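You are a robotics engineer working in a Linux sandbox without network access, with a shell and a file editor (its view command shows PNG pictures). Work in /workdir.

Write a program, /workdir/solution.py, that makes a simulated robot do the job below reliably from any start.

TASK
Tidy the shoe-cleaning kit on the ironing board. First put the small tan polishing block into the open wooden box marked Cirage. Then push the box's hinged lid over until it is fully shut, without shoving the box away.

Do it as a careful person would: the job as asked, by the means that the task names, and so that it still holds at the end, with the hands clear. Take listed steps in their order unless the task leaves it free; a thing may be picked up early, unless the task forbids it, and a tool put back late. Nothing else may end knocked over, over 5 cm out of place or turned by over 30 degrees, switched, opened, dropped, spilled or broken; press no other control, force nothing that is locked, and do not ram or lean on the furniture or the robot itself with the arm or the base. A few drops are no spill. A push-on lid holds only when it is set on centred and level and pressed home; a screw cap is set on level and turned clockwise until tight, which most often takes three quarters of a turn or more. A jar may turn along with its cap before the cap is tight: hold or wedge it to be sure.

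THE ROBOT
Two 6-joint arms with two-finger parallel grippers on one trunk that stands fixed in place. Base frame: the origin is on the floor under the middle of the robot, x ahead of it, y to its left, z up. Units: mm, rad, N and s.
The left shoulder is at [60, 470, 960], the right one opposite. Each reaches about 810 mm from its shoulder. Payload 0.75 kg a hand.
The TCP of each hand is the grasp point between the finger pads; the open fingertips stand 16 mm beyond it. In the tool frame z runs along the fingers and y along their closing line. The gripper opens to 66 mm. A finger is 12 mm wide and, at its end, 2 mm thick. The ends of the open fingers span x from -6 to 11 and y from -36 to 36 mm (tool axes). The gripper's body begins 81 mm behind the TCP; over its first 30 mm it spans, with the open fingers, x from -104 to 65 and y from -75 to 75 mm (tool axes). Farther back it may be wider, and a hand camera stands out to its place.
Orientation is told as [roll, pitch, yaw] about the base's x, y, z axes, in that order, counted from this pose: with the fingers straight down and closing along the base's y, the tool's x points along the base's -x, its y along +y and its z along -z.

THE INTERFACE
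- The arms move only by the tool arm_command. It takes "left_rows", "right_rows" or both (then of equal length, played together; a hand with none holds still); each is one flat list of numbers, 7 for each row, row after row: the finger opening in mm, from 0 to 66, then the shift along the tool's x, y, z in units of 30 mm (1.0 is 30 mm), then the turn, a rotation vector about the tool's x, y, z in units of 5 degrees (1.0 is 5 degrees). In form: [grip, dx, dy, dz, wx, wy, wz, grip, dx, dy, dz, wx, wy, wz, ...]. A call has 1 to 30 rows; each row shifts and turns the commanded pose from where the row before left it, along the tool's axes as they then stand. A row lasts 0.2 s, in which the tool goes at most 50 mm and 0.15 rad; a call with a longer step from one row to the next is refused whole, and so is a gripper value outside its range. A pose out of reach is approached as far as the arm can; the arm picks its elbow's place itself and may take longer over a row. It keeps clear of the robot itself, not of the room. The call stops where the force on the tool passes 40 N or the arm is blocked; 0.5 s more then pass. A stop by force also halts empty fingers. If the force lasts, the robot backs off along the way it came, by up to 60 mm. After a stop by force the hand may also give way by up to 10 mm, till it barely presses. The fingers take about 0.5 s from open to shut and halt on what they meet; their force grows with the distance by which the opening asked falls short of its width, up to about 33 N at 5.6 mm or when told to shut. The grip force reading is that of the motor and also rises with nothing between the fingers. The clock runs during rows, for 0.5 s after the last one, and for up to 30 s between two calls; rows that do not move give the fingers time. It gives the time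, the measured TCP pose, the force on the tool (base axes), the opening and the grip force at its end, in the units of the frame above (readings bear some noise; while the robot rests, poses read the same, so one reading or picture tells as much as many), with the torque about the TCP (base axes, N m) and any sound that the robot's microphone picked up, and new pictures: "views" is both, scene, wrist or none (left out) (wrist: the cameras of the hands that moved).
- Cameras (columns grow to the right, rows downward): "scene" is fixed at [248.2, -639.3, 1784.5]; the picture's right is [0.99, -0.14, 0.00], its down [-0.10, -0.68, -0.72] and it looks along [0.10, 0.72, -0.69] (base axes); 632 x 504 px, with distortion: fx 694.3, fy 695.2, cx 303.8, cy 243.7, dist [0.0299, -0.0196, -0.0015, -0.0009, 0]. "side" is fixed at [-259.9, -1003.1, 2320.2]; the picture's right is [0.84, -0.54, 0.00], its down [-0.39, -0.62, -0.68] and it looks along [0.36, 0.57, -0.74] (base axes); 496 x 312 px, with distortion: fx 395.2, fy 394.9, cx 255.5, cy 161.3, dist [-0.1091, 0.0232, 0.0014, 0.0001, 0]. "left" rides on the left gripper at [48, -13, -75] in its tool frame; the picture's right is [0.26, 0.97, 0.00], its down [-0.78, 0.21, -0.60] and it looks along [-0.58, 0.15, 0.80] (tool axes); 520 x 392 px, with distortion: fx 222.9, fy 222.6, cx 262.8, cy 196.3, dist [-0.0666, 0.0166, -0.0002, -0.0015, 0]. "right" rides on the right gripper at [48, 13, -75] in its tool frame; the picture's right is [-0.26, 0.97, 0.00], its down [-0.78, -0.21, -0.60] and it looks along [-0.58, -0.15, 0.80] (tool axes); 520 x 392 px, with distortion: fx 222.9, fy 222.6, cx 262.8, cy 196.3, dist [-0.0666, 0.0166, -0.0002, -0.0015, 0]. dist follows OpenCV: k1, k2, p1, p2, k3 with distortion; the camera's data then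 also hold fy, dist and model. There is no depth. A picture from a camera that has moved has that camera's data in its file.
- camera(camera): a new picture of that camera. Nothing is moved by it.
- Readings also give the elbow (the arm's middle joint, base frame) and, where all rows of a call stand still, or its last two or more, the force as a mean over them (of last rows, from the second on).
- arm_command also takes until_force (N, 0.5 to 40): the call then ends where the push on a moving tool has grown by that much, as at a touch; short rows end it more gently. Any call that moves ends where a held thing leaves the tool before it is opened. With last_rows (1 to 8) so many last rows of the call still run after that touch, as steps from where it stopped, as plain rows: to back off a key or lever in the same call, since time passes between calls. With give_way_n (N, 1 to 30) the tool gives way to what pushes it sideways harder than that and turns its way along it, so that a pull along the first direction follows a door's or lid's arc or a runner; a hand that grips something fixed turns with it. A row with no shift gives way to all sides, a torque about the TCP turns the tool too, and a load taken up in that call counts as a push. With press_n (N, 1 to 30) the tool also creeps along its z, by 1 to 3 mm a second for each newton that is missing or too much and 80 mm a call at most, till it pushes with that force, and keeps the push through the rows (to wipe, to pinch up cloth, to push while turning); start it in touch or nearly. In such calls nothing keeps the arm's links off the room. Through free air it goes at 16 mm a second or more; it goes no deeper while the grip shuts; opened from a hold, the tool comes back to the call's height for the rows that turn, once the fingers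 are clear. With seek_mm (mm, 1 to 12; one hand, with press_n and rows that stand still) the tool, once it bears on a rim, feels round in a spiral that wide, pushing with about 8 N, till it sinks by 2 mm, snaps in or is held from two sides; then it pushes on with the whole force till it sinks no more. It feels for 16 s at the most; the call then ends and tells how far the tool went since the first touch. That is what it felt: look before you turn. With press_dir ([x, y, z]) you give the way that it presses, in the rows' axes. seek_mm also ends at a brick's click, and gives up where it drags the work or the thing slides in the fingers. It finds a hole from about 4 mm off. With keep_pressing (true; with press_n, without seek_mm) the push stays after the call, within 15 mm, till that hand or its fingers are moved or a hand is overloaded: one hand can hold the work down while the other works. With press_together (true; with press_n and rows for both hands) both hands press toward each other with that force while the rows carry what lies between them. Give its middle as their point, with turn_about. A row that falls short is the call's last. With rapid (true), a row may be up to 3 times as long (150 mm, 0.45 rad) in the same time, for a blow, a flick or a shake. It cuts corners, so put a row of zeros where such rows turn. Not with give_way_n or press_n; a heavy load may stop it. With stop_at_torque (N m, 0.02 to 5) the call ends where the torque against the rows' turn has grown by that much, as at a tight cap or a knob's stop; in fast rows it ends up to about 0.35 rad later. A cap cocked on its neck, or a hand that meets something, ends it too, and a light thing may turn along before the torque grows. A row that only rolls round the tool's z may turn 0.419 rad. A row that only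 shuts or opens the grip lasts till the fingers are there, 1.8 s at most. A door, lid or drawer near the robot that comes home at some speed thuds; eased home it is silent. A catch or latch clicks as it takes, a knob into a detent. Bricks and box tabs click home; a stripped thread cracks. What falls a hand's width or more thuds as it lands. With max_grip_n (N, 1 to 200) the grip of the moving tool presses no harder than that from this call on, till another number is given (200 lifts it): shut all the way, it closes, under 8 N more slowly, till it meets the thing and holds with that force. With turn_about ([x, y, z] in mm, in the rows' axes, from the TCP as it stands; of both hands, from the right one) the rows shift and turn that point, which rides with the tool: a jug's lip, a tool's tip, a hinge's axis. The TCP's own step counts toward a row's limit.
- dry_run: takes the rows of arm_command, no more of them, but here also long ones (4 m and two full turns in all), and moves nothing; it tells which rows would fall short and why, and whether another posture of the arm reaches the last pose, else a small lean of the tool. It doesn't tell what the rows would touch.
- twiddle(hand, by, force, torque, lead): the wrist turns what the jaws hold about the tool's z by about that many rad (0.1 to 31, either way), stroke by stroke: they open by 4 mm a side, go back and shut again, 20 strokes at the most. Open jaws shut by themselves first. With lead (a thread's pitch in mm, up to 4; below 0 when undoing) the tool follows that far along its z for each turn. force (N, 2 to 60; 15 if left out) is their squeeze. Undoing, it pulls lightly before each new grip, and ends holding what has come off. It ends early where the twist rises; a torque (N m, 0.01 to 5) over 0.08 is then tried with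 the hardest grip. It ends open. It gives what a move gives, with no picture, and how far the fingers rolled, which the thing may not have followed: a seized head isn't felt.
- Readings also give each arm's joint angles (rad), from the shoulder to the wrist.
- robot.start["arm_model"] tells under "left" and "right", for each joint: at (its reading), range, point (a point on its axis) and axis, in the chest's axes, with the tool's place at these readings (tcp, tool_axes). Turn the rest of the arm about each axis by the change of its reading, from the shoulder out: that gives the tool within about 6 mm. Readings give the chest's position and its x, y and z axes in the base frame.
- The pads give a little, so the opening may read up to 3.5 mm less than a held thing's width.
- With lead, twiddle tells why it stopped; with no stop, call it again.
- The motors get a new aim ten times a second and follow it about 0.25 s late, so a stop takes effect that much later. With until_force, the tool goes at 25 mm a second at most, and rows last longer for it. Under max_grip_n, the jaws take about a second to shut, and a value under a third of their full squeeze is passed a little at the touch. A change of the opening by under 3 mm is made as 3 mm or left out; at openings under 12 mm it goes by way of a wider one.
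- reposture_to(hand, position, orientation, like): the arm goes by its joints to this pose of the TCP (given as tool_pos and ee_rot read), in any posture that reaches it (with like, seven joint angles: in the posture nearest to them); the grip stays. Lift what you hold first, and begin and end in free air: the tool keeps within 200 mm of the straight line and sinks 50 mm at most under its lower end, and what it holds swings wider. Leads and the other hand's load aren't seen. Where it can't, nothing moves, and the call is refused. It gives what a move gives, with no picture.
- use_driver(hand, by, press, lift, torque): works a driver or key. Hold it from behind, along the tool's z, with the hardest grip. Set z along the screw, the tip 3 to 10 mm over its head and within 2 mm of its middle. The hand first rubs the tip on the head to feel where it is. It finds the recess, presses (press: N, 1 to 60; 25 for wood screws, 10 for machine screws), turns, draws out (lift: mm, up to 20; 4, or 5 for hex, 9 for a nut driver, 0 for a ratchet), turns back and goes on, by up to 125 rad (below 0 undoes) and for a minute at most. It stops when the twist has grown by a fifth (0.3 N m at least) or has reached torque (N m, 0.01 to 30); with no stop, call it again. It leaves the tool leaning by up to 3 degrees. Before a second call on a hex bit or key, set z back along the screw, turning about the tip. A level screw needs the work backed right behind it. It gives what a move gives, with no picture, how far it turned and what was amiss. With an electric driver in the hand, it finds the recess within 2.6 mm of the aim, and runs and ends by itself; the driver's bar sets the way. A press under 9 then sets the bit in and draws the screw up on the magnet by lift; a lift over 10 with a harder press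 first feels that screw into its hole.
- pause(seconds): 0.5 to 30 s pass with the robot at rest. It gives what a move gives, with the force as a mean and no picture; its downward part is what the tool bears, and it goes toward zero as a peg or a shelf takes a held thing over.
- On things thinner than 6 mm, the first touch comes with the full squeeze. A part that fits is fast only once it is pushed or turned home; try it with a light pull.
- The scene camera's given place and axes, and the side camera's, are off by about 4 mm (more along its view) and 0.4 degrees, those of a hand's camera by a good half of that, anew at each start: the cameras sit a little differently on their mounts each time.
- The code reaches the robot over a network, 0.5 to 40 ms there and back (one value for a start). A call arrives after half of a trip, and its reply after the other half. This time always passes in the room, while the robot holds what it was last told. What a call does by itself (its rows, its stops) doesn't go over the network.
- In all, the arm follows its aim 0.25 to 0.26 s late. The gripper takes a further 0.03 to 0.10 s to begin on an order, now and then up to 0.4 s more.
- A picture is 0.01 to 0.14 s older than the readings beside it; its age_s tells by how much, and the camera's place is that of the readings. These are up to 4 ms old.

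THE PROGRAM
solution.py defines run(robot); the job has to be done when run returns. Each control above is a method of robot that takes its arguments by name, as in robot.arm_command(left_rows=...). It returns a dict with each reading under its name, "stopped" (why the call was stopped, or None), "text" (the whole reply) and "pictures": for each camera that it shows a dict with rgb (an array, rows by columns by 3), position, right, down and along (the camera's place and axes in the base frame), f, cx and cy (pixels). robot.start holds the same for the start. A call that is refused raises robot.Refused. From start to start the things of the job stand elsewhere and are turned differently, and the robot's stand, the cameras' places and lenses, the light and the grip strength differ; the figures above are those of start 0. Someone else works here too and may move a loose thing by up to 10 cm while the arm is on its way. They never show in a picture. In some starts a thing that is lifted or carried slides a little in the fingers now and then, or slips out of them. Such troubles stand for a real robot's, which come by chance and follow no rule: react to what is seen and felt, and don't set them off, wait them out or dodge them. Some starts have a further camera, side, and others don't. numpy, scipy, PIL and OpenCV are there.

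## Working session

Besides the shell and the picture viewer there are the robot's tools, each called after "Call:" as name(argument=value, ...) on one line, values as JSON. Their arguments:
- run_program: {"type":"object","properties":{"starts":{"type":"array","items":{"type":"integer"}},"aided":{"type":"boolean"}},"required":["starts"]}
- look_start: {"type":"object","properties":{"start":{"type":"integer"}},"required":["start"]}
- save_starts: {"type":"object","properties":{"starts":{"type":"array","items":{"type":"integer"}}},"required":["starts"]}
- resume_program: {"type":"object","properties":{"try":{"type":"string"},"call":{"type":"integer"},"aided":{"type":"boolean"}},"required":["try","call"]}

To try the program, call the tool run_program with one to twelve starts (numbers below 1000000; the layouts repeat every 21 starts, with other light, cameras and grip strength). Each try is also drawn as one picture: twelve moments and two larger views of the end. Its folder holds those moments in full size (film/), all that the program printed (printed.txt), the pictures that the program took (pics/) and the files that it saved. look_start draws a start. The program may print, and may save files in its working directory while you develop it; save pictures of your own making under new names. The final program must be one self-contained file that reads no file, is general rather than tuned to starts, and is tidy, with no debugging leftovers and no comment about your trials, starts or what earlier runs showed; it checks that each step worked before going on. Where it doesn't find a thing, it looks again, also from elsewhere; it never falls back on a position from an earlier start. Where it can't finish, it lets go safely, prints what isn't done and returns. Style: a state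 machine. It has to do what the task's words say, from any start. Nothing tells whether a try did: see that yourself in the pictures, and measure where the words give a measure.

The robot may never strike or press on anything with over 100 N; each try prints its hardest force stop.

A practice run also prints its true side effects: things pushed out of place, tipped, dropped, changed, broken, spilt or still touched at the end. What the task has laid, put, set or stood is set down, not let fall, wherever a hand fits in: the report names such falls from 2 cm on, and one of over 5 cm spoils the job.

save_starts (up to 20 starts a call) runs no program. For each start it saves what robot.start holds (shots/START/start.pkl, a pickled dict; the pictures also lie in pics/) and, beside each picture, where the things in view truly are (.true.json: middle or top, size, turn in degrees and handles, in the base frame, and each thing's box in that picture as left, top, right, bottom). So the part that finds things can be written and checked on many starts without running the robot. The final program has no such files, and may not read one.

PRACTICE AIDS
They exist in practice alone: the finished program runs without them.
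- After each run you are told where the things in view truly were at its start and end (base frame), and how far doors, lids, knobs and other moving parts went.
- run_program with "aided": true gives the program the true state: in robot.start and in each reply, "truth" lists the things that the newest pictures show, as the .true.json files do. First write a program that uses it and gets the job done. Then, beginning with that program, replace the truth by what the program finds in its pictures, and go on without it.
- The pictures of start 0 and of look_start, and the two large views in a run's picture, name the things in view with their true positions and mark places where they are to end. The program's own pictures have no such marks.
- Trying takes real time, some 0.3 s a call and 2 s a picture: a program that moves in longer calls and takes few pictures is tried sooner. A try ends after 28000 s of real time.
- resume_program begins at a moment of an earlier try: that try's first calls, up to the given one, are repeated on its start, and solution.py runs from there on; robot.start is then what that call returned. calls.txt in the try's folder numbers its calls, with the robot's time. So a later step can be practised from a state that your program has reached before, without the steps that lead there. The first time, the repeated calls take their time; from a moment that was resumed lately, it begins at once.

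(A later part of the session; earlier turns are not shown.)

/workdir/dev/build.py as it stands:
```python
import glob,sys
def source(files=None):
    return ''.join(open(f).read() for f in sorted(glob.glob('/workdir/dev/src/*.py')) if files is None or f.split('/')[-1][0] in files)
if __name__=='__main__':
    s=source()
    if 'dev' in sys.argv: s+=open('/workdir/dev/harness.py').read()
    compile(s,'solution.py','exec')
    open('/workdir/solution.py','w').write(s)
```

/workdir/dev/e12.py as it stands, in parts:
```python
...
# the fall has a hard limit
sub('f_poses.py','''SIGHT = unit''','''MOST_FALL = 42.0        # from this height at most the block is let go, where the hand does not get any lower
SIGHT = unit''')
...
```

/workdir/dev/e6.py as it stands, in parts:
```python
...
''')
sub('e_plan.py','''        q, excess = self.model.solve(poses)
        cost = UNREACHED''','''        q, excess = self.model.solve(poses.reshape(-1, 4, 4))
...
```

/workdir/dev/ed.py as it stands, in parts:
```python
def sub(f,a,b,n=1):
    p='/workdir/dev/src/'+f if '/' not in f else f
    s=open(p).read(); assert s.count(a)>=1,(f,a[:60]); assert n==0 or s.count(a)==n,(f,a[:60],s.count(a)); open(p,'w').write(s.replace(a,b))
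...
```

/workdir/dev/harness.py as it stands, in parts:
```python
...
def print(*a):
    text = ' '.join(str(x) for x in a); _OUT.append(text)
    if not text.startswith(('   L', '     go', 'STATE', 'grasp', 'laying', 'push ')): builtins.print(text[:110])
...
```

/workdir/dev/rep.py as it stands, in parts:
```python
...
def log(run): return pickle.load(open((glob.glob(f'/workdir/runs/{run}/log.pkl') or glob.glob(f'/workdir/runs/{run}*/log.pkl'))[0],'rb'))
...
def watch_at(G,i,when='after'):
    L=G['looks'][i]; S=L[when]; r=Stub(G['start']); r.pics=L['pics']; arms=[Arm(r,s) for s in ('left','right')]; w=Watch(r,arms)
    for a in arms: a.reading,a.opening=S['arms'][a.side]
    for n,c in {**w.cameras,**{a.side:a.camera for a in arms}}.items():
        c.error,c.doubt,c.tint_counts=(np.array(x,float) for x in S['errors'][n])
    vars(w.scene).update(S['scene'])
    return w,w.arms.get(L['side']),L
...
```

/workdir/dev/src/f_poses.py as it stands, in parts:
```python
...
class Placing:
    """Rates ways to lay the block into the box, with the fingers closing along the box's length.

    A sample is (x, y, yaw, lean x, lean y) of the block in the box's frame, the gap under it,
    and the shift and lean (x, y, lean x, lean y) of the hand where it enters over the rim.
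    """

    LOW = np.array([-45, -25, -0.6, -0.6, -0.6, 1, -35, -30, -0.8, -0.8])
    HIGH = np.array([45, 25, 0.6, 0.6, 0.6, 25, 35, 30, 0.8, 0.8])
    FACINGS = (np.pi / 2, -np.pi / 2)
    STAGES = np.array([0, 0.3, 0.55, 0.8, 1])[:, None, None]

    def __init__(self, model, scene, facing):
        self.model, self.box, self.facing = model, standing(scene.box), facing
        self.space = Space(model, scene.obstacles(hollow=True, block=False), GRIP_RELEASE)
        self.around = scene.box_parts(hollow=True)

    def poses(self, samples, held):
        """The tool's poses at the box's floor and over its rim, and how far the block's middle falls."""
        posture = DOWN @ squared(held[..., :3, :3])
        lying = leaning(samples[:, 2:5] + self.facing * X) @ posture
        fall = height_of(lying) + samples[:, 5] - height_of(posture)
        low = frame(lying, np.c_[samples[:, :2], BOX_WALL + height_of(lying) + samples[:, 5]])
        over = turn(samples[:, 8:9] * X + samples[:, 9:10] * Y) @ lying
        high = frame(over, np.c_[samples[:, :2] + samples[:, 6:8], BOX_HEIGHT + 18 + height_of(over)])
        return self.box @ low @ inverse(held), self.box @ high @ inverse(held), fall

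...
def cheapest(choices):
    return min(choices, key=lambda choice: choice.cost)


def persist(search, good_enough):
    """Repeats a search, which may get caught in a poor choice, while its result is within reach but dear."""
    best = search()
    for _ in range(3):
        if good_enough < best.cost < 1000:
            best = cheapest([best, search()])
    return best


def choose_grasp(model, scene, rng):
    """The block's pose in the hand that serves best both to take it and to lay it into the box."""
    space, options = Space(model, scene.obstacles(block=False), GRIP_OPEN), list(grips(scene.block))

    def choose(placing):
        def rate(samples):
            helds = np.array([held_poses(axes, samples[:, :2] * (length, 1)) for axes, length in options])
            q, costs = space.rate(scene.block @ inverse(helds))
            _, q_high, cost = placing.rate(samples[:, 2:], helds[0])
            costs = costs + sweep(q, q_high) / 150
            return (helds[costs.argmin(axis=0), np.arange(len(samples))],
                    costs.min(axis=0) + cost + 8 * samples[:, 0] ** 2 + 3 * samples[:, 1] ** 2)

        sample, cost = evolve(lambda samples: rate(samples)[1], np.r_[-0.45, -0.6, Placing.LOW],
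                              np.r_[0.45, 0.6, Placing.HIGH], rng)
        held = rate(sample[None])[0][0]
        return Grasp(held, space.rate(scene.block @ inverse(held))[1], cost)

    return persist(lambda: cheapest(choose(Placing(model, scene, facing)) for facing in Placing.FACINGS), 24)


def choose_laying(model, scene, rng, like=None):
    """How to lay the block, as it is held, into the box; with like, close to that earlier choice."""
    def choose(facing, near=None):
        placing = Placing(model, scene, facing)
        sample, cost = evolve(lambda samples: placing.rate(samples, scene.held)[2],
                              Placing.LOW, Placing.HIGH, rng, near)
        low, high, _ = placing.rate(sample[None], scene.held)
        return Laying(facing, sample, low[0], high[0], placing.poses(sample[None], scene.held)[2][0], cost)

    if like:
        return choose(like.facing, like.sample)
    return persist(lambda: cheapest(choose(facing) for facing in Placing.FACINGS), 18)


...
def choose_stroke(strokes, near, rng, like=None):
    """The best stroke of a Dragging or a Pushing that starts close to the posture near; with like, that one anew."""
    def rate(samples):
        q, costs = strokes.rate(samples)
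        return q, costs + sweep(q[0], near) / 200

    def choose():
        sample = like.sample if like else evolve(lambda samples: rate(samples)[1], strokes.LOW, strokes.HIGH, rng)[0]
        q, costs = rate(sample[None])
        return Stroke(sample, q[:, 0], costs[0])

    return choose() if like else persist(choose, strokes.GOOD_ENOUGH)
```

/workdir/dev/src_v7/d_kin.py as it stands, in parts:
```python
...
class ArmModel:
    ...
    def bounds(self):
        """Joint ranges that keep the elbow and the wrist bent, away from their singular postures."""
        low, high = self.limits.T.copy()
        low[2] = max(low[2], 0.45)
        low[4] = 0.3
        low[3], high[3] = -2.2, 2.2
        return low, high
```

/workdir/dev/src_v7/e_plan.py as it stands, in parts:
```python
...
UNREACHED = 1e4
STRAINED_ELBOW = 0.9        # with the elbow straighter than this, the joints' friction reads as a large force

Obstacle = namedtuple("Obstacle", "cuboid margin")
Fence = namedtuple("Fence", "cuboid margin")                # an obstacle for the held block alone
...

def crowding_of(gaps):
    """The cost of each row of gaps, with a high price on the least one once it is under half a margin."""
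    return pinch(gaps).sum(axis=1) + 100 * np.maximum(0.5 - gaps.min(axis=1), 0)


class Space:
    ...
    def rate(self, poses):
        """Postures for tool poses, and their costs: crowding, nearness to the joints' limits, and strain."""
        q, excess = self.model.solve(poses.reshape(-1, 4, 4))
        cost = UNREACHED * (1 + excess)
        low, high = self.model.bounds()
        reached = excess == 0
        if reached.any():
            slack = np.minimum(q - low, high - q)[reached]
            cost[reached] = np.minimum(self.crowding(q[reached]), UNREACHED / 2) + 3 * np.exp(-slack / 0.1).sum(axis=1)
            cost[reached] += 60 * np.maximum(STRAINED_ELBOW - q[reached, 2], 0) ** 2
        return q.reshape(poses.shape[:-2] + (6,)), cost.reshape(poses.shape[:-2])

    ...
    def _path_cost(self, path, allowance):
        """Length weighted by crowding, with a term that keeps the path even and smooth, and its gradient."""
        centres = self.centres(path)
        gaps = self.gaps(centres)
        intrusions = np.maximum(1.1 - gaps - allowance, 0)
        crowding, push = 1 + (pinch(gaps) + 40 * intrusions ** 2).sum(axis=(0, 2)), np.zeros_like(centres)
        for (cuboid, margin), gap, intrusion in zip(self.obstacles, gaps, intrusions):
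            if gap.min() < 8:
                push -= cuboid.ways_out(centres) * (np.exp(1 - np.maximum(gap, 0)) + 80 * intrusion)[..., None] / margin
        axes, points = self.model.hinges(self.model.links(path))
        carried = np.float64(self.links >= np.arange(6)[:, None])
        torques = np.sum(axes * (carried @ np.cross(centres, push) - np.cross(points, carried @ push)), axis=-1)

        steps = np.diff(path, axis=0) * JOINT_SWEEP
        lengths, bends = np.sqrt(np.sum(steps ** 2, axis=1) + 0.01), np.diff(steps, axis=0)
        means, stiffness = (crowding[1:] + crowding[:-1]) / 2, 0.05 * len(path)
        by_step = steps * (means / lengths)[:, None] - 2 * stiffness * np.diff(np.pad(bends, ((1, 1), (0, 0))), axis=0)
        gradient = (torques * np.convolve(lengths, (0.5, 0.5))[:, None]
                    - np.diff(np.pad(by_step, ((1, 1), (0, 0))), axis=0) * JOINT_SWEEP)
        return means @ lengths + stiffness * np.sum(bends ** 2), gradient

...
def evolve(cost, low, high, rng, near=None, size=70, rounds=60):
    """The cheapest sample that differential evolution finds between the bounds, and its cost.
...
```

```bash
cd /workdir/dev; cat src/g_arm.py src/h_watch.py; cat src/a_head.py
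```

```text
# ---------------------------------------------------------------------------- moving an arm

JOINT_DOUBT = np.array([12, 12, 12, 45, 35, 50]) / 1000     # how far a joint may truly be from its reading
JOINT_DRIFT = np.array([6, 6, 9, 13, 13, 13]) / 1000        # how much of that may change over a long move

# A joint sags under its load and trails its command by its friction: rad, and rad per mm that the arm reaches out.
SAG, SAG_BY_REACH = np.array([0, 9.5, 0, 0, 0, 0]) / 1e3, np.array([0, -56, 0, 0, 0, 0]) / 1e6
FRICTION, FRICTION_BY_REACH = np.array([0.3, 6.5, 6.5, 2.8, 3.5, 3]) / 1e3, np.array([4.5, 26, 0, 0, 0, 0]) / 1e6


class Upset(Exception):
    """Something is not as planned."""


class Arm:
    """Moves one arm along paths of true postures; its camera's error is how far the joints are from their readings."""

    def __init__(self, robot, side):
        self.robot, self.side = robot, side
        self.model, self.camera = ArmModel(robot.start, side), Camera(JOINT_DOUBT)
        self._read(robot.start)
        self.aim, self.sag, self.grip = self.reading, SAG, GRIP_OPEN
        self.surveyed = False

    def _read(self, reply):
        self.reading = np.array(reply[f"{self.side}_joint angles"])[self.model.joints]
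        self.opening = reply[f"{self.side}_grip_width"]

    def posture(self):
        return self.reading + self.camera.error

    def pose(self):
        return self.model.tool(self.posture())

    def spheres(self):
        return self.model.spheres(self.posture(), self.opening)

    def steps(self, path):
        """How far the hand moves (mm, its turning counted in) and turns (rad) in each step of a path."""
        poses = self.model.tool(path)
        moves = inverse(poses[:-1]) @ poses[1:]
        turns = np.linalg.norm(turn_vector(moves[:, :3, :3]), axis=1)
        return np.linalg.norm(moves[:, :3, 3], axis=1) + 60 * turns, turns

    def distance(self, goal):
        return self.steps(np.array([self.posture(), goal]))[0][0]

    def set_grip(self, opening):
        self.grip = opening
        self._command(np.tile([opening, 0, 0, 0, 0, 0, 0], (4, 1)))

    def follow(self, path, paces, tolerance):
        """Goes along a finely divided path at these mm per row, then makes up for what it falls short."""
        self.camera.add_doubt(JOINT_DRIFT * np.clip(travel(path).sum() / 300, 0.25, 1))
        self._play(path, paces)
        for _ in range(2):
            if tolerance < self.distance(path[-1]) < 25:
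                self._play(np.linspace(self.posture(), path[-1], 8), 6)
        if self.distance(path[-1]) > 12 + tolerance:
            raise Upset("the arm falls short of its aim")

    def _play(self, path, paces):
        """Leads each joint by its sag and its friction, and learns from where it comes to rest."""
        readings = self.reading + path - path[0]
        reach = np.linalg.norm(self.model.tool(readings)[:, :2, 3] - self.model.shoulder[:2], axis=1, keepdims=True)
        sag, friction = self.sag + SAG_BY_REACH * reach, FRICTION + FRICTION_BY_REACH * reach
        headings = [np.clip((self.aim - self.reading - sag[0]) / friction[0], -1, 1)]
        for step in np.diff(path, axis=0):
            headings.append(np.clip(headings[-1] + step / 0.002, -1, 1))
        aims = np.vstack([self.aim, (readings + sag + friction * headings)[1:]])
        lengths, turns = self.steps(aims)
        clock = np.r_[0, np.cumsum(np.maximum(lengths / paces, turns / 0.11) + 1e-6)]
        ticks = np.linspace(0, clock[-1], int(clock[-1]) + 2)
        poses = self.model.tool(np.array([np.interp(ticks, clock, joint) for joint in aims.T]).T)
        moves = inverse(poses[:-1]) @ poses[1:]
        rows = np.c_[np.full(len(moves), self.grip), moves[:, :3, 3] / 30, turn_vector(moves[:, :3, :3]) / rad(5)]
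        self._command(np.vstack([rows, [self.grip, 0, 0, 0, 0, 0, 0]]))
        self.aim = aims[-1]
        correction = np.clip(0.6 * (readings[-1] - self.reading), -0.008, 0.008)
        self.sag = np.clip(self.sag + correction, SAG - 0.03, SAG + 0.03)

    def _command(self, rows):
        for first in range(0, len(rows), 30):
            reply = self.robot.arm_command(**{f"{self.side}_rows": np.float64(rows[first:first + 30]).ravel().tolist()})
            self._read(reply)
            if reply["stopped"]:
                self.aim, self.sag = self.reading, SAG
                raise Upset(f"the arm stopped: {reply['stopped']}")


# ---------------------------------------------------------------------------- keeping watch

FIXED_DOUBT = np.array([2.5, 2.5, 2.5, 0.003, 0.003, 0.003])    # how far a fixed camera may be from its given pose
WHOLE_BLOCK = Body("tan", [Cuboid(frame(), BLOCK_HALF + 2)], 8)
CONVINCING, SURE = 0.55, 0.75                                   # shares of an outline that find their edge
LID_ANGLES = rad(np.arange(0, 101, 25))
FLAT = np.eye(3)
TUMBLED = turn(rad([(90, 0, 0), (180, 0, 0), (0, 90, 0)]))      # on its side, on its back, on end


def moved_by(pose, other):
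    change = difference(pose, other)
    return np.linalg.norm(change[:3]) + 90 * np.linalg.norm(change[3:])


class Watch:
    """Keeps the scene, and what is known of the cameras' errors, up to date."""

    def __init__(self, robot, arms):
        self.robot, self.arms, self.scene = robot, {arm.side: arm for arm in arms}, Scene()
        self.cameras = {name: Camera(FIXED_DOUBT) for name in robot.start["pictures"] if name not in self.arms}
        self.first_pictures = [self._picture(name, data) for name, data in robot.start["pictures"].items()]
        self.pictures = [picture for picture in self.first_pictures if picture.camera in self.cameras.values()]
        self.sees_box = False

    def _robot_spheres(self):
        return np.vstack([arm.spheres() for arm in self.arms.values()])

    def _picture(self, name, data):
        given = given_pose(data)
        if name in self.cameras:
            self.cameras[name].add_doubt(0.1 * FIXED_DOUBT)
            return Picture(data, self.cameras[name], lambda error: nudged(given, error),
                           self._robot_spheres() + (0, 0, 0, 12))
        arm = self.arms[name]
        reading, mount = arm.reading, inverse(arm.model.tool(arm.reading)) @ given
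        return Picture(data, arm.camera, lambda error: arm.model.tool(reading + error) @ mount,
                       arm.spheres()[:FINGER_SPHERES] + (0, 0, 0, 3))

    def first_look(self):
        """Finds what the fixed cameras show."""
        scene = self.scene
        scene.room = find_room(self.first_pictures)
        box = find_box(self.pictures, scene.room, scene.lid, self._screens())
        self.sees_box = box.agreement() >= SURE
        if self.sees_box:
            scene.box = box.values[:3]
            block = find_block(self.pictures, scene.room, self._screens(), FLAT)
            if block.agreement() >= SURE and block.length.sum() > 12:
                scene.block = lying_block(block.values, FLAT)

    def check_room(self):
        self.scene.room = find_room(self.first_pictures + self.pictures)

    def look(self, arm, doubt_lid=False):
        """Follows the things with the arm's camera and the fixed ones."""
        scene = self.scene
        self.pictures = pictures = [self._picture(name, self.robot.camera(camera=name)["pictures"][name])
                                    for name in [arm.side, *self.cameras]]
        if scene.held is not None:
            self._follow_held(pictures[0], arm.pose())
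            pictures = [picture.without([(WHOLE_BLOCK, arm.pose() @ scene.held)]) for picture in pictures]
        self._follow_box(pictures, doubt_lid)
        if scene.block is not None:
            self._follow_block(pictures)

    def seek_block(self):
        """Seeks the block, which the hand camera has to show; once lifted, it may have tumbled or be on the rim."""
        scene, found = self.scene, []
        for posture in [FLAT, *TUMBLED] if scene.lifted else [FLAT]:
            best = find_block(self.pictures, scene.room, self._screens(), posture)
            least_length, favour = (20, 1.2) if posture is FLAT else (30, 1)
            block = lying_block(best.values, posture)
            on_board = ANYWHERE_ON_BOARD.at(standing(scene.room)).distances(block[None, :3, 3])[0] < 0
            if on_board and best.agreement() >= SURE and best.length[0] > least_length:
                found.append((favour * best.score(), block))
        if found:
            scene.block = max(found, key=lambda pair: pair[0])[1]
        elif scene.lifted and self.sees_box:
            scene.block = find_block_on_rim(self.pictures, scene.box)

    def clarity_in_box(self):
        """How clearly the hand camera shows the block in the box."""
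        return block_shows_in_box(self.pictures[0], self.scene.box, self.scene.lid)

    def _screens(self, box=True, block=True):
        """The parts that may hide others."""
        scene = self.scene
        parts = [(CABINET_LOOK, standing(scene.room))]
        if box and scene.box is not None:
            parts += box_parts(scene.box, scene.lid)
        if block and scene.block is not None:
            parts += block_parts(scene.block)
        return parts

    def _follow_box(self, pictures, doubt_lid):
        """Fits the box where it was; if that fails, also with the lid at other angles, and all over the board.

        A box that has not been found yet has to show to the hand camera.
        """
        scene, others = self.scene, self._screens(box=False)
        if scene.box is None:
            best = find_box(pictures, scene.room, scene.lid, others)
        else:
            best, rivals = fit_box(pictures, scene.box, scene.lid, (4, 4, 0.02, 0.04), others), []
            if doubt_lid or best.least_agreement() < SURE:
                rivals += [fit_box(pictures, scene.box, lid, (4, 4, 0.02, 0.2), others) for lid in LID_ANGLES]
            if best.least_agreement() < SURE:
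                rivals += [find_box(pictures, scene.room, scene.lid if scene.stowed else LID_OPEN, others)]
            best = self._better(best, rivals, others)
        self.sees_box = best.agreement() >= CONVINCING and (scene.box is not None or best.length[0] > 40)
        if self.sees_box:
            best.teach_cameras()
            scene.box, scene.lid = best.values[:3], best.values[3]

    def _better(self, found, rivals, others):
        """The fit found, unless a possible rival is clearly better by its edges and the tan area that it explains."""
        centres, radii = np.split(self._robot_spheres(), [3], axis=1)

        def possible(rival):
            lid = LID.at(standing(rival.values[:3]) @ lid_frame(rival.values[3]))
            return np.all(lid.distances(centres) > radii[:, 0] - 4)

        fits = [found, *filter(possible, rivals)]
        areas = coverage(found.pictures, [box_parts(one.values[:3], one.values[3]) for one in fits], others)
        return fits[np.argmax(areas / 200 + [one.score() + 30 * (one is found) for one in fits])]

    def _follow_block(self, pictures):
        scene, block = self.scene, self.scene.block
        best = fit(pictures, lambda values: block_parts(slid(block, values)), np.zeros(3), (5, 5, 0.08),
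                   self._screens(block=False))
        if best.least_agreement() < CONVINCING:
            scene.block = None
        elif best.length.sum() > 8:
            best.teach_cameras()
            scene.block = slid(block, best.values)

    def _follow_held(self, picture, tool):
        """Follows the block as it slides between the fingers."""
        held = self.scene.held
        best = fit([picture.fixed()], lambda shift: block_parts(tool @ shifted(*shift) @ held), np.zeros(3), (5, 1, 5),
                   self._screens(), FROM_FAR[4:])
        if best.agreement() >= CONVINCING and best.length.sum() > 30:
            self.scene.held = shifted(*best.values) @ held
"""Put the polishing block into the Cirage box, then push the box's lid shut.

Known shapes (box, block, board, wall cabinet) are fitted to the pictures, the arm's paths are
optimised against them, and the hand camera tells where the hand truly is. Units: mm, rad.
"""
import copy
import itertools
from collections import Counter, namedtuple

import cv2
import numpy as np
from scipy.optimize import minimize
from scipy.spatial import cKDTree
from scipy.spatial.transform import Rotation

rad = np.radians

# ---------------------------------------------------------------------------- geometry

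X, Y, Z = np.eye(3)


def turn(vector):
    vector = np.asarray(vector, float)
    return Rotation.from_rotvec(vector.reshape(-1, 3)).as_matrix().reshape(vector.shape + (3,))


def turn_vector(matrix):
    return Rotation.from_matrix(matrix).as_rotvec()


def unit(vector):
    vector = np.asarray(vector, float)
    return vector / np.maximum(np.linalg.norm(vector, axis=-1, keepdims=True), 1e-9)


def frame(rotation=np.eye(3), origin=(0, 0, 0)):
    """Rigid transform(s) as 4 x 4 matrices."""
    rotation, origin = np.asarray(rotation, float), np.asarray(origin, float)
    out = np.zeros(np.broadcast_shapes(rotation.shape[:-2], origin.shape[:-1]) + (4, 4))
    out[..., :3, :3], out[..., :3, 3], out[..., 3, 3] = rotation, origin, 1
    return out


def shifted(x=0.0, y=0.0, z=0.0):
    return frame(origin=(x, y, z))


def inverse(pose):
    back = np.swapaxes(pose[..., :3, :3], -1, -2)
    return frame(back, -(back @ pose[..., :3, 3:])[..., 0])


def apply(pose, points):
    """Points (n x 3) under one pose, or under each of many poses."""
    return np.asarray(points, float) @ np.swapaxes(pose[..., :3, :3], -1, -2) + pose[..., None, :3, 3]


def nudged(pose, six):
    """The pose turned about its own origin by six[3:] and shifted by six[:3], in base axes."""
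    return frame(turn(six[3:]) @ pose[:3, :3], pose[:3, 3] + six[:3])


def difference(pose, other):
    """The six numbers that nudge other onto pose."""
    return np.r_[pose[:3, 3] - other[:3, 3], turn_vector(pose[:3, :3] @ other[:3, :3].T)]


def grid(*axes):
    return np.array(list(itertools.product(*axes)), float)


def standing(place):
    """Pose(s) on the board's top for (x, y, yaw)."""
    place = np.asarray(place, float)
    return frame(turn(place[..., 2:3] * Z), place[..., :3] * (X + Y) + BOARD_TOP * Z)


class Cuboid(namedtuple("Cuboid", "pose half")):
    @classmethod
    def between(cls, low, high):
        low, high = np.array(low, float), np.array(high, float)
        return cls(frame(origin=(low + high) / 2), (high - low) / 2)

    def at(self, pose):
        return Cuboid(pose @ self.pose, self.half)

    def grown(self, by):
        return Cuboid(self.pose, self.half + by)

    def beyond(self, points):
        """Points (n x m x 3) in the cuboid's axes, and how far they lie beyond its faces."""
        local = (points - self.pose[..., None, :3, 3]) @ self.pose[..., :3, :3]
        return local, np.abs(local) - self.half

    def distances(self, points):
        x, y, z = np.moveaxis(self.beyond(points)[1], -1, 0)
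        return (np.sqrt(np.maximum(x, 0) ** 2 + np.maximum(y, 0) ** 2 + np.maximum(z, 0) ** 2)
                + np.minimum(np.maximum(np.maximum(x, y), z), 0))

    def ways_out(self, points):
        """The directions in which the points' distances grow fastest."""
        local, beyond = self.beyond(points)
        nearest = beyond.max(axis=-1, keepdims=True)
        way = np.where(nearest > 0, np.maximum(beyond, 0), beyond == nearest) * np.sign(local)
        return unit(way) @ self.pose[:3, :3].T

    def corners(self):
        return apply(self.pose, grid(*[(-h, h) for h in self.half]))

    def edges(self):
        corners = self.corners()
        return [(corners[i], corners[i + bit]) for i in range(8) for bit in (1, 2, 4) if not i & bit]


# ---------------------------------------------------------------------------- the things' shapes

BOARD_TOP = 879.0

# Box frame: origin under its middle, x along the hinge, y toward the hinge.
BOX_HALF_X, BOX_HALF_Y, BOX_HEIGHT, BOX_WALL = 90.0, 60.0, 100.0, 6.0
BOX_BODY = Cuboid.between((-BOX_HALF_X, -BOX_HALF_Y, 0), (BOX_HALF_X, BOX_HALF_Y, BOX_HEIGHT))
BOX_INSIDE = Cuboid.between((BOX_WALL - BOX_HALF_X, BOX_WALL - BOX_HALF_Y, BOX_WALL),
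                            (BOX_HALF_X - BOX_WALL, BOX_HALF_Y - BOX_WALL, BOX_HEIGHT))
BOX_WALLS = [Cuboid(shifted(side * (BOX_HALF_X - BOX_WALL / 2), 0, BOX_HEIGHT / 2),
                    np.array([BOX_WALL / 2, BOX_HALF_Y, BOX_HEIGHT / 2])) for side in (-1, 1)]
BOX_WALLS += [Cuboid(shifted(0, side * (BOX_HALF_Y - BOX_WALL / 2), BOX_HEIGHT / 2),
                     np.array([BOX_HALF_X, BOX_WALL / 2, BOX_HEIGHT / 2])) for side in (-1, 1)]
BOX_FLOOR = Cuboid.between((-BOX_HALF_X, -BOX_HALF_Y, 0), (BOX_HALF_X, BOX_HALF_Y, BOX_WALL))

# Lid frame: origin on the hinge; the shut lid lies along -y with its outer face up.
LID_THICK, LID_OPEN = 7.0, rad(100)
LID_FALLS = rad(62)     # below this angle its weight takes it the rest of the way
LID = Cuboid.between((-92, -123, 1.5), (92, -1.5, LID_THICK))
LID_TAB = Cuboid.between((-16, -134, 3), (16, -123, LID_THICK))


def lid_frame(angle):
    """The lid's pose(s) in the box frame."""
    return frame(turn(np.multiply.outer(angle, (-1.0, 0, 0))), (0, BOX_HALF_Y + 1, BOX_HEIGHT))


# Block frame: origin at its middle, x along its length, the felt toward -z.
BLOCK_HALF = np.array([40.0, 25.0, 16.0])

# Room frame: origin on the board's top at the middle of its square end, x toward the wall.
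BOARD = Cuboid.between((-190, -1100, -30), (190, 0, 0))
WELL_ON_BOARD = Cuboid.between((-135, -750, 0), (135, -55, 240))         # where the block's middle may be put
ANYWHERE_ON_BOARD = Cuboid.between((-190, -1100, 0), (190, 0, 240))      # where a thing not yet found may be
OFF_THE_BOARD = [
    Cuboid.between((-900, -1400, -200), (-190, 900, 900)),
    Cuboid.between((190, -1400, -200), (900, 900, 900)),
    Cuboid.between((-900, 0, -200), (900, 900, 900)),
]
HIGH_OVER_BOARD = Cuboid.between((-900, -1400, 240), (900, 900, 900))
IRON_REST = Cuboid.between((-155, 0, -45), (155, 132, -8))
CABINET_FRONT, CABINET_LOW, CABINET_END = 84.0, 367.0, 147.0
KNOBS = grid([60], 54 - 180 * np.arange(5), [443, 593])
FURNITURE = [
    Cuboid.between((CABINET_FRONT - 4, -1400, CABINET_LOW - 7), (400, CABINET_END + 5, 900)),
    Cuboid.between((CABINET_FRONT - 42, -1400, 422), (400, 76, 900)),   # the drawers' knobs
    Cuboid.between((40, CABINET_END, 560), (400, 700, 1200)),           # the cupboard beside it
    Cuboid.between((300, -1400, -900), (600, 700, 1200)),               # the wall
    Cuboid.between((240, 320, 275), (400, 410, 365)),                   # the light switch
]

# Base frame: the table that carries the arms.
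ROBOT_TABLE = Cuboid.between((-300, -640, 600), (190, 640, 840))
```

```bash
cd /workdir/dev; cp -r src src_v8; cat > e13.py <<'EOF'
from ed import *
sub('f_poses.py','''    LOW = np.array([-45, -25, -0.6, -0.6, -0.6, 1, -35, -30, -0.8, -0.8])
    HIGH = np.array([45, 25, 0.6, 0.6, 0.6, 25, 35, 30, 0.8, 0.8])
''','''    LOW = np.array([-25, -0.6, -0.6, -0.6, 1, -35, -30, -0.8, -0.8])
    HIGH = np.array([25, 0.6, 0.6, 0.6, 25, 35, 30, 0.8, 0.8])
    SPANS = ((-50, 50), (-50, -32), (32, 50), (-20, 20))        # of x: the whole box, its ends, its middle
''')
sub('f_poses.py','''    def poses(self, samples, held):
        """The tool's poses at the box's floor''','''    def bounds(self, attempt):
        low, high = self.SPANS[attempt]
        return np.r_[low, self.LOW], np.r_[high, self.HIGH]

    def poses(self, samples, held):
        """The tool's poses at the box's floor''')
sub('f_poses.py','''    best = search()
    for _ in range(3):
        if good_enough < best.cost < 1000:
            best = cheapest([best, search()])
''','''    best = search(0)
    for attempt in (1, 2, 3):
        if good_enough < best.cost < 1000:
            best = cheapest([best, search(attempt)])
''')
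sub('f_poses.py','''    def choose(placing):
        def rate(samples):''','''    def choose(placing, attempt):
        def rate(samples):''')
sub('f_poses.py','''        sample, cost = evolve(lambda samples: rate(samples)[1], np.r_[-0.45, -0.6, Placing.LOW],
                              np.r_[0.45, 0.6, Placing.HIGH], rng)
''','''        low, high = placing.bounds(attempt)
        sample, cost = evolve(lambda samples: rate(samples)[1], np.r_[-0.45, -0.6, low], np.r_[0.45, 0.6, high], rng)
''')
sub('f_poses.py','''    return persist(lambda: cheapest(choose(Placing(model, scene, facing)) for facing in Placing.FACINGS), 24)
''','''    placings = [Placing(model, scene, facing) for facing in Placing.FACINGS]
    return persist(lambda attempt: cheapest(choose(placing, attempt) for placing in placings), 24)
''')
sub('f_poses.py','''    def choose(facing, near=None):
        placing = Placing(model, scene, facing)
        sample, cost = evolve(lambda samples: placing.rate(samples, scene.held)[2],
                              Placing.LOW, Placing.HIGH, rng, near)
''','''    def choose(facing, attempt, near=None):
        placing = Placing(model, scene, facing)
        sample, cost = evolve(lambda samples: placing.rate(samples, scene.held)[2], *placing.bounds(attempt), rng, near)
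''')
sub('f_poses.py','''        return choose(like.facing, like.sample)
    return persist(lambda: cheapest(choose(facing) for facing in Placing.FACINGS), 18)
''','''        return choose(like.facing, 0, like.sample)
    return persist(lambda attempt: cheapest(choose(facing, attempt) for facing in Placing.FACINGS), 18)
''')
sub('f_poses.py','''    return choose() if like else persist(choose, strokes.GOOD_ENOUGH)''','''    return choose() if like else persist(lambda _: choose(), strokes.GOOD_ENOUGH)''')

sub('e_plan.py','''            cost[reached] += 60 * np.maximum(STRAINED_ELBOW - q[reached, 2], 0) ** 2
''','''            cost[reached] += STRAIN_PRICE * strain(q[reached]) ** 2
''')
sub('e_plan.py','''STRAINED_ELBOW = 0.9        # with the elbow straighter than this, the joints' friction reads as a large force
''','''STRAINED_ELBOW = 0.9        # with the elbow straighter than this, the joints' friction reads as a large force
STRAIN_PRICE = 60
''')
sub('e_plan.py','''def crowding_of(gaps):''','''def strain(q):
    return np.maximum(STRAINED_ELBOW - q[:, 2], 0)


def crowding_of(gaps):''')
sub('e_plan.py','''        """Length weighted by crowding, with a term that keeps the path even and smooth, and its gradient."""''','''        """Length weighted by crowding and strain, with a term that keeps the path smooth, and its gradient."""''')
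sub('e_plan.py','''np.cross(points, carried @ push)), axis=-1)
''','''np.cross(points, carried @ push)), axis=-1)
        crowding += STRAIN_PRICE * strain(path) ** 2
        torques[:, 2] -= 2 * STRAIN_PRICE * strain(path)
''')
EOF
python e13.py; awk 'length>120' src/*.py; cat t_routes2.py | head -60; cat t_stop.py; cat t_hard.py
```

```text
from t_plan import *
R=pickle.load(open(sys.argv[1],'rb')); cur=None
for s,side,kind,a,b,wary,held,blk in R:
    if kind not in('carry','push'): continue
    if s!=cur: st,scene=scene_of(s); cur=s; m=ArmModel(st,side); print(); print(s,end=' ')
    scene.block=blk
    sp=Space(m,scene.obstacles(wary),66 if held is None else 49,held); e=np.array([a,b]); al=sp._allowance(e); print(kind,end=' ')
    for k in range(5):
        t=time.time(); r=sp._explore(e,al,.95,rng); print('%.1f%s'%(time.time()-t,'NONE' if r is None else ''),end=' ',flush=True)
from rep import *
for r in sys.argv[1:]:
    G=log(r); print(r)
    for j,(kw,d) in enumerate(G['moves']):
        if d['stopped'] and 'force' in d['stopped']:
            side=[k for k in kw if k.endswith('_rows')][0][:-5]; p=np.array(d[side+'_tool_pos']); sh=ArmModel(G['start'],side).shoulder
            prev=G['moves'][j-1][1]
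            print('  t%.0f'%d['t'],d['stopped'][:22],'of',len(kw[side+'_rows'])//7,'pos',p,'reach %.0f'%np.linalg.norm(p-sh),'F',d[side+'_force'],'prevF',prev[side+'_force'],'q',np.round(d[side+'_joint angles'],2).tolist(),d.get('heard'))
from rep import *
G=log('024_start629'); w,arm,L=watch_at(G,4); sc=w.scene; rng=np.random.default_rng(0)
print(sc.room,sc.box,np.degrees(sc.lid))
NAMES=['cab','knobs','cupb','wall','switch','board','rest','table','w-x','w+x','w-y','w+y','lid','tab']
def tell(model,sc,l):
    pl=Placing(model,sc,l.facing); lo,hi,fall=pl.poses(l.sample[None],sc.held)
    print('  lay cost %.0f fall %.0f'%(l.cost,fall[0]),l.sample.round(2).tolist())
    for n,q in (('low',l.low),('high',l.high)):
        c=pl.space.centres(q[None]); g=[(cu.distances(c)-pl.space.radii)[0] for cu,m in pl.space.obstacles]
        print('   ',n,'elbow %.2f crowd %.0f'%(q[2],pl.space.crowding(q[None])[0]),{k:(round(float(x.min())),int(pl.space.links[x.argmin()]),int(x.argmin())) for k,x in zip(NAMES,g) if x.min()<16})
if __name__=='__main__':
  for side in ('right','left'):
    m=w.arms[side].model; t=time.time(); g=choose_grasp(m,sc,rng); print(side,'cost %.0f tight %.0f'%(g.cost,g.tightness),g.held[:3,3],'pitch %.0f'%np.degrees(np.arccos(-g.held[2,2])),'%.0f s'%(time.time()-t))
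    s2=copy.copy(sc); s2.held,s2.block=g.held,None; tell(m,s2,choose_laying(m,s2,rng))
```

```bash
cd /workdir/dev; export OMP_NUM_THREADS=1; cat > t_split2.py <<'EOF'
from rep import *
part=int(sys.argv[1]); rng=np.random.default_rng(1)
for r in ['023_start608','025_start650','025_start692','024_start609','025_start671','025_start629'][part::2]:
    G=log(r); w,arm,L=watch_at(G,5 if '629' in r else 2); sc=w.scene
    for side in ('left','right'):
        m=w.arms[side].model; out=[]; t=time.time()
        for k in range(3):
            g=choose_grasp(m,sc,rng); s2=copy.copy(sc); s2.held,s2.block=g.held,None; l=choose_laying(m,s2,rng)
            out.append((round(g.cost),round(l.cost),round(l.sample[0]),round(l.fall),round(l.low[2],2),round(l.high[2],2)))
        print(r,side,out,'%.0f s'%(time.time()-t),flush=True)
EOF
(python t_split2.py 0 > a.txt &  python t_split2.py 1 > b.txt; wait); cat a.txt b.txt | sed 's/np.float64//g'; python t_stop.py 025_start650 025_start692 | cut -c1-220
```

```text
025_start650 left [(31, 23, -44, 13, (0.7), (0.78)), (32, 23, -44, 13, (0.72), (0.78)), (31, 23, -45, 14, (0.72), (0.79))] 54 s
025_start650 right [(74, 61, -6, 21, (0.72), (0.84)), (76, 60, -5, 21, (0.73), (0.86)), (74, 61, -5, 21, (0.72), (0.8))] 61 s
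024_start609 left [(614, 621, 44, 18, (0.98), (1.02)), (623, 607, -50, 14, (1.02), (1.19)), (629, 605, 42, 24, (1.37), (1.49))] 50 s
024_start609 right [(23, 18, 42, 13, (0.79), (0.81)), (23, 18, 41, 14, (0.78), (0.84)), (23, 18, 41, 14, (0.78), (0.84))] 50 s
025_start629 left [(257, 222, -9, 38, (0.45), (0.89)), (288, 213, -3, 38, (0.47), (0.79)), (284, 272, -40, 14, (0.52), (0.46))] 70 s
025_start629 right [(68, 55, -3, 19, (0.63), (0.81)), (65, 56, -2, 20, (0.62), (0.86)), (65, 56, -2, 19, (0.63), (0.81))] 70 s
025_start650
  t86 stopped in row 6 (righ of 6 pos [298.1  49.7 904.3] reach 574 F [-2.5, -7.5, -1.8] prevF [1.5, 4.1, 2.3] q [1.18, 0.96, 0.0, 0.53, -0.1, 1.68, -0.68] None
  t117 stopped in row 4 (righ of 6 pos [272.3  64.2 935. ] reach 575 F [-11.9, -29.2, -7.8] prevF [-10.4, -27.6, -8.9] q [1.2, 0.92, 0.0, 0.52, -0.02, 1.69, -0.78] None
  t152 stopped in row 4 (righ of 4 pos [295.8  48.7 905.5] reach 572 F [-12.6, -28.7, -6.4] prevF [-13.1, -33.6, -5.4] q [1.18, 0.95, 0.0, 0.57, -0.09, 1.67, -0.68] None
  t176 stopped in row 6 (righ of 13 pos [294.1  53.9 918.5] reach 575 F [-2.7, -4.2, -0.5] prevF [-12.6, -28.7, -6.4] q [1.18, 0.92, 0.0, 0.58, -0.08, 1.65, -0.69] None
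  t210 stopped in row 5 (righ of 5 pos [296.8  46.4 904.1] reach 571 F [-5.9, -11.1, -1.7] prevF [-3.9, -9.7, 1.4] q [1.17, 0.92, 0.0, 0.63, -0.09, 1.63, -0.68] None
  t263 stopped in row 5 (righ of 10 pos [291.5  40.9 938.2] reach 561 F [-11.0, -31.0, -7.8] prevF [-13.3, -33.8, -7.4] q [1.22, 0.9, 0.0, 0.55, -0.21, 1.74, -0.69] None
  t333 stopped in row 14 (rig of 14 pos [492.7 -10.6 996. ] reach 632 F [15.9, 15.9, 7.5] prevF [3.0, 1.8, 5.5] q [0.78, 0.75, 0.0, 0.7, 0.1, 1.26, 0.76] None
  t345 stopped in row 4 (righ of 8 pos [ 445.    99.3 1118.2] reach 705 F [0.0, 0.2, 1.9] prevF [-13.5, -16.5, -7.3] q [0.89, 0.7, 0.0, 0.61, 0.36, 0.91, 0.89] None
025_start692Traceback (most recent call last):
  File "/workdir/dev/t_split2.py", line 8, in <module>
    g=choose_grasp(m,sc,rng); s2=copy.copy(sc); s2.held,s2.block=g.held,None; l=choose_laying(m,s2,rng)
  File "<string>", line 1167, in choose_grasp
  File "<string>", line 1079, in grips
TypeError: 'NoneType' object is not subscriptable
```

```bash
cd /workdir/dev; python build.py dev
```

```text
(no output)
```

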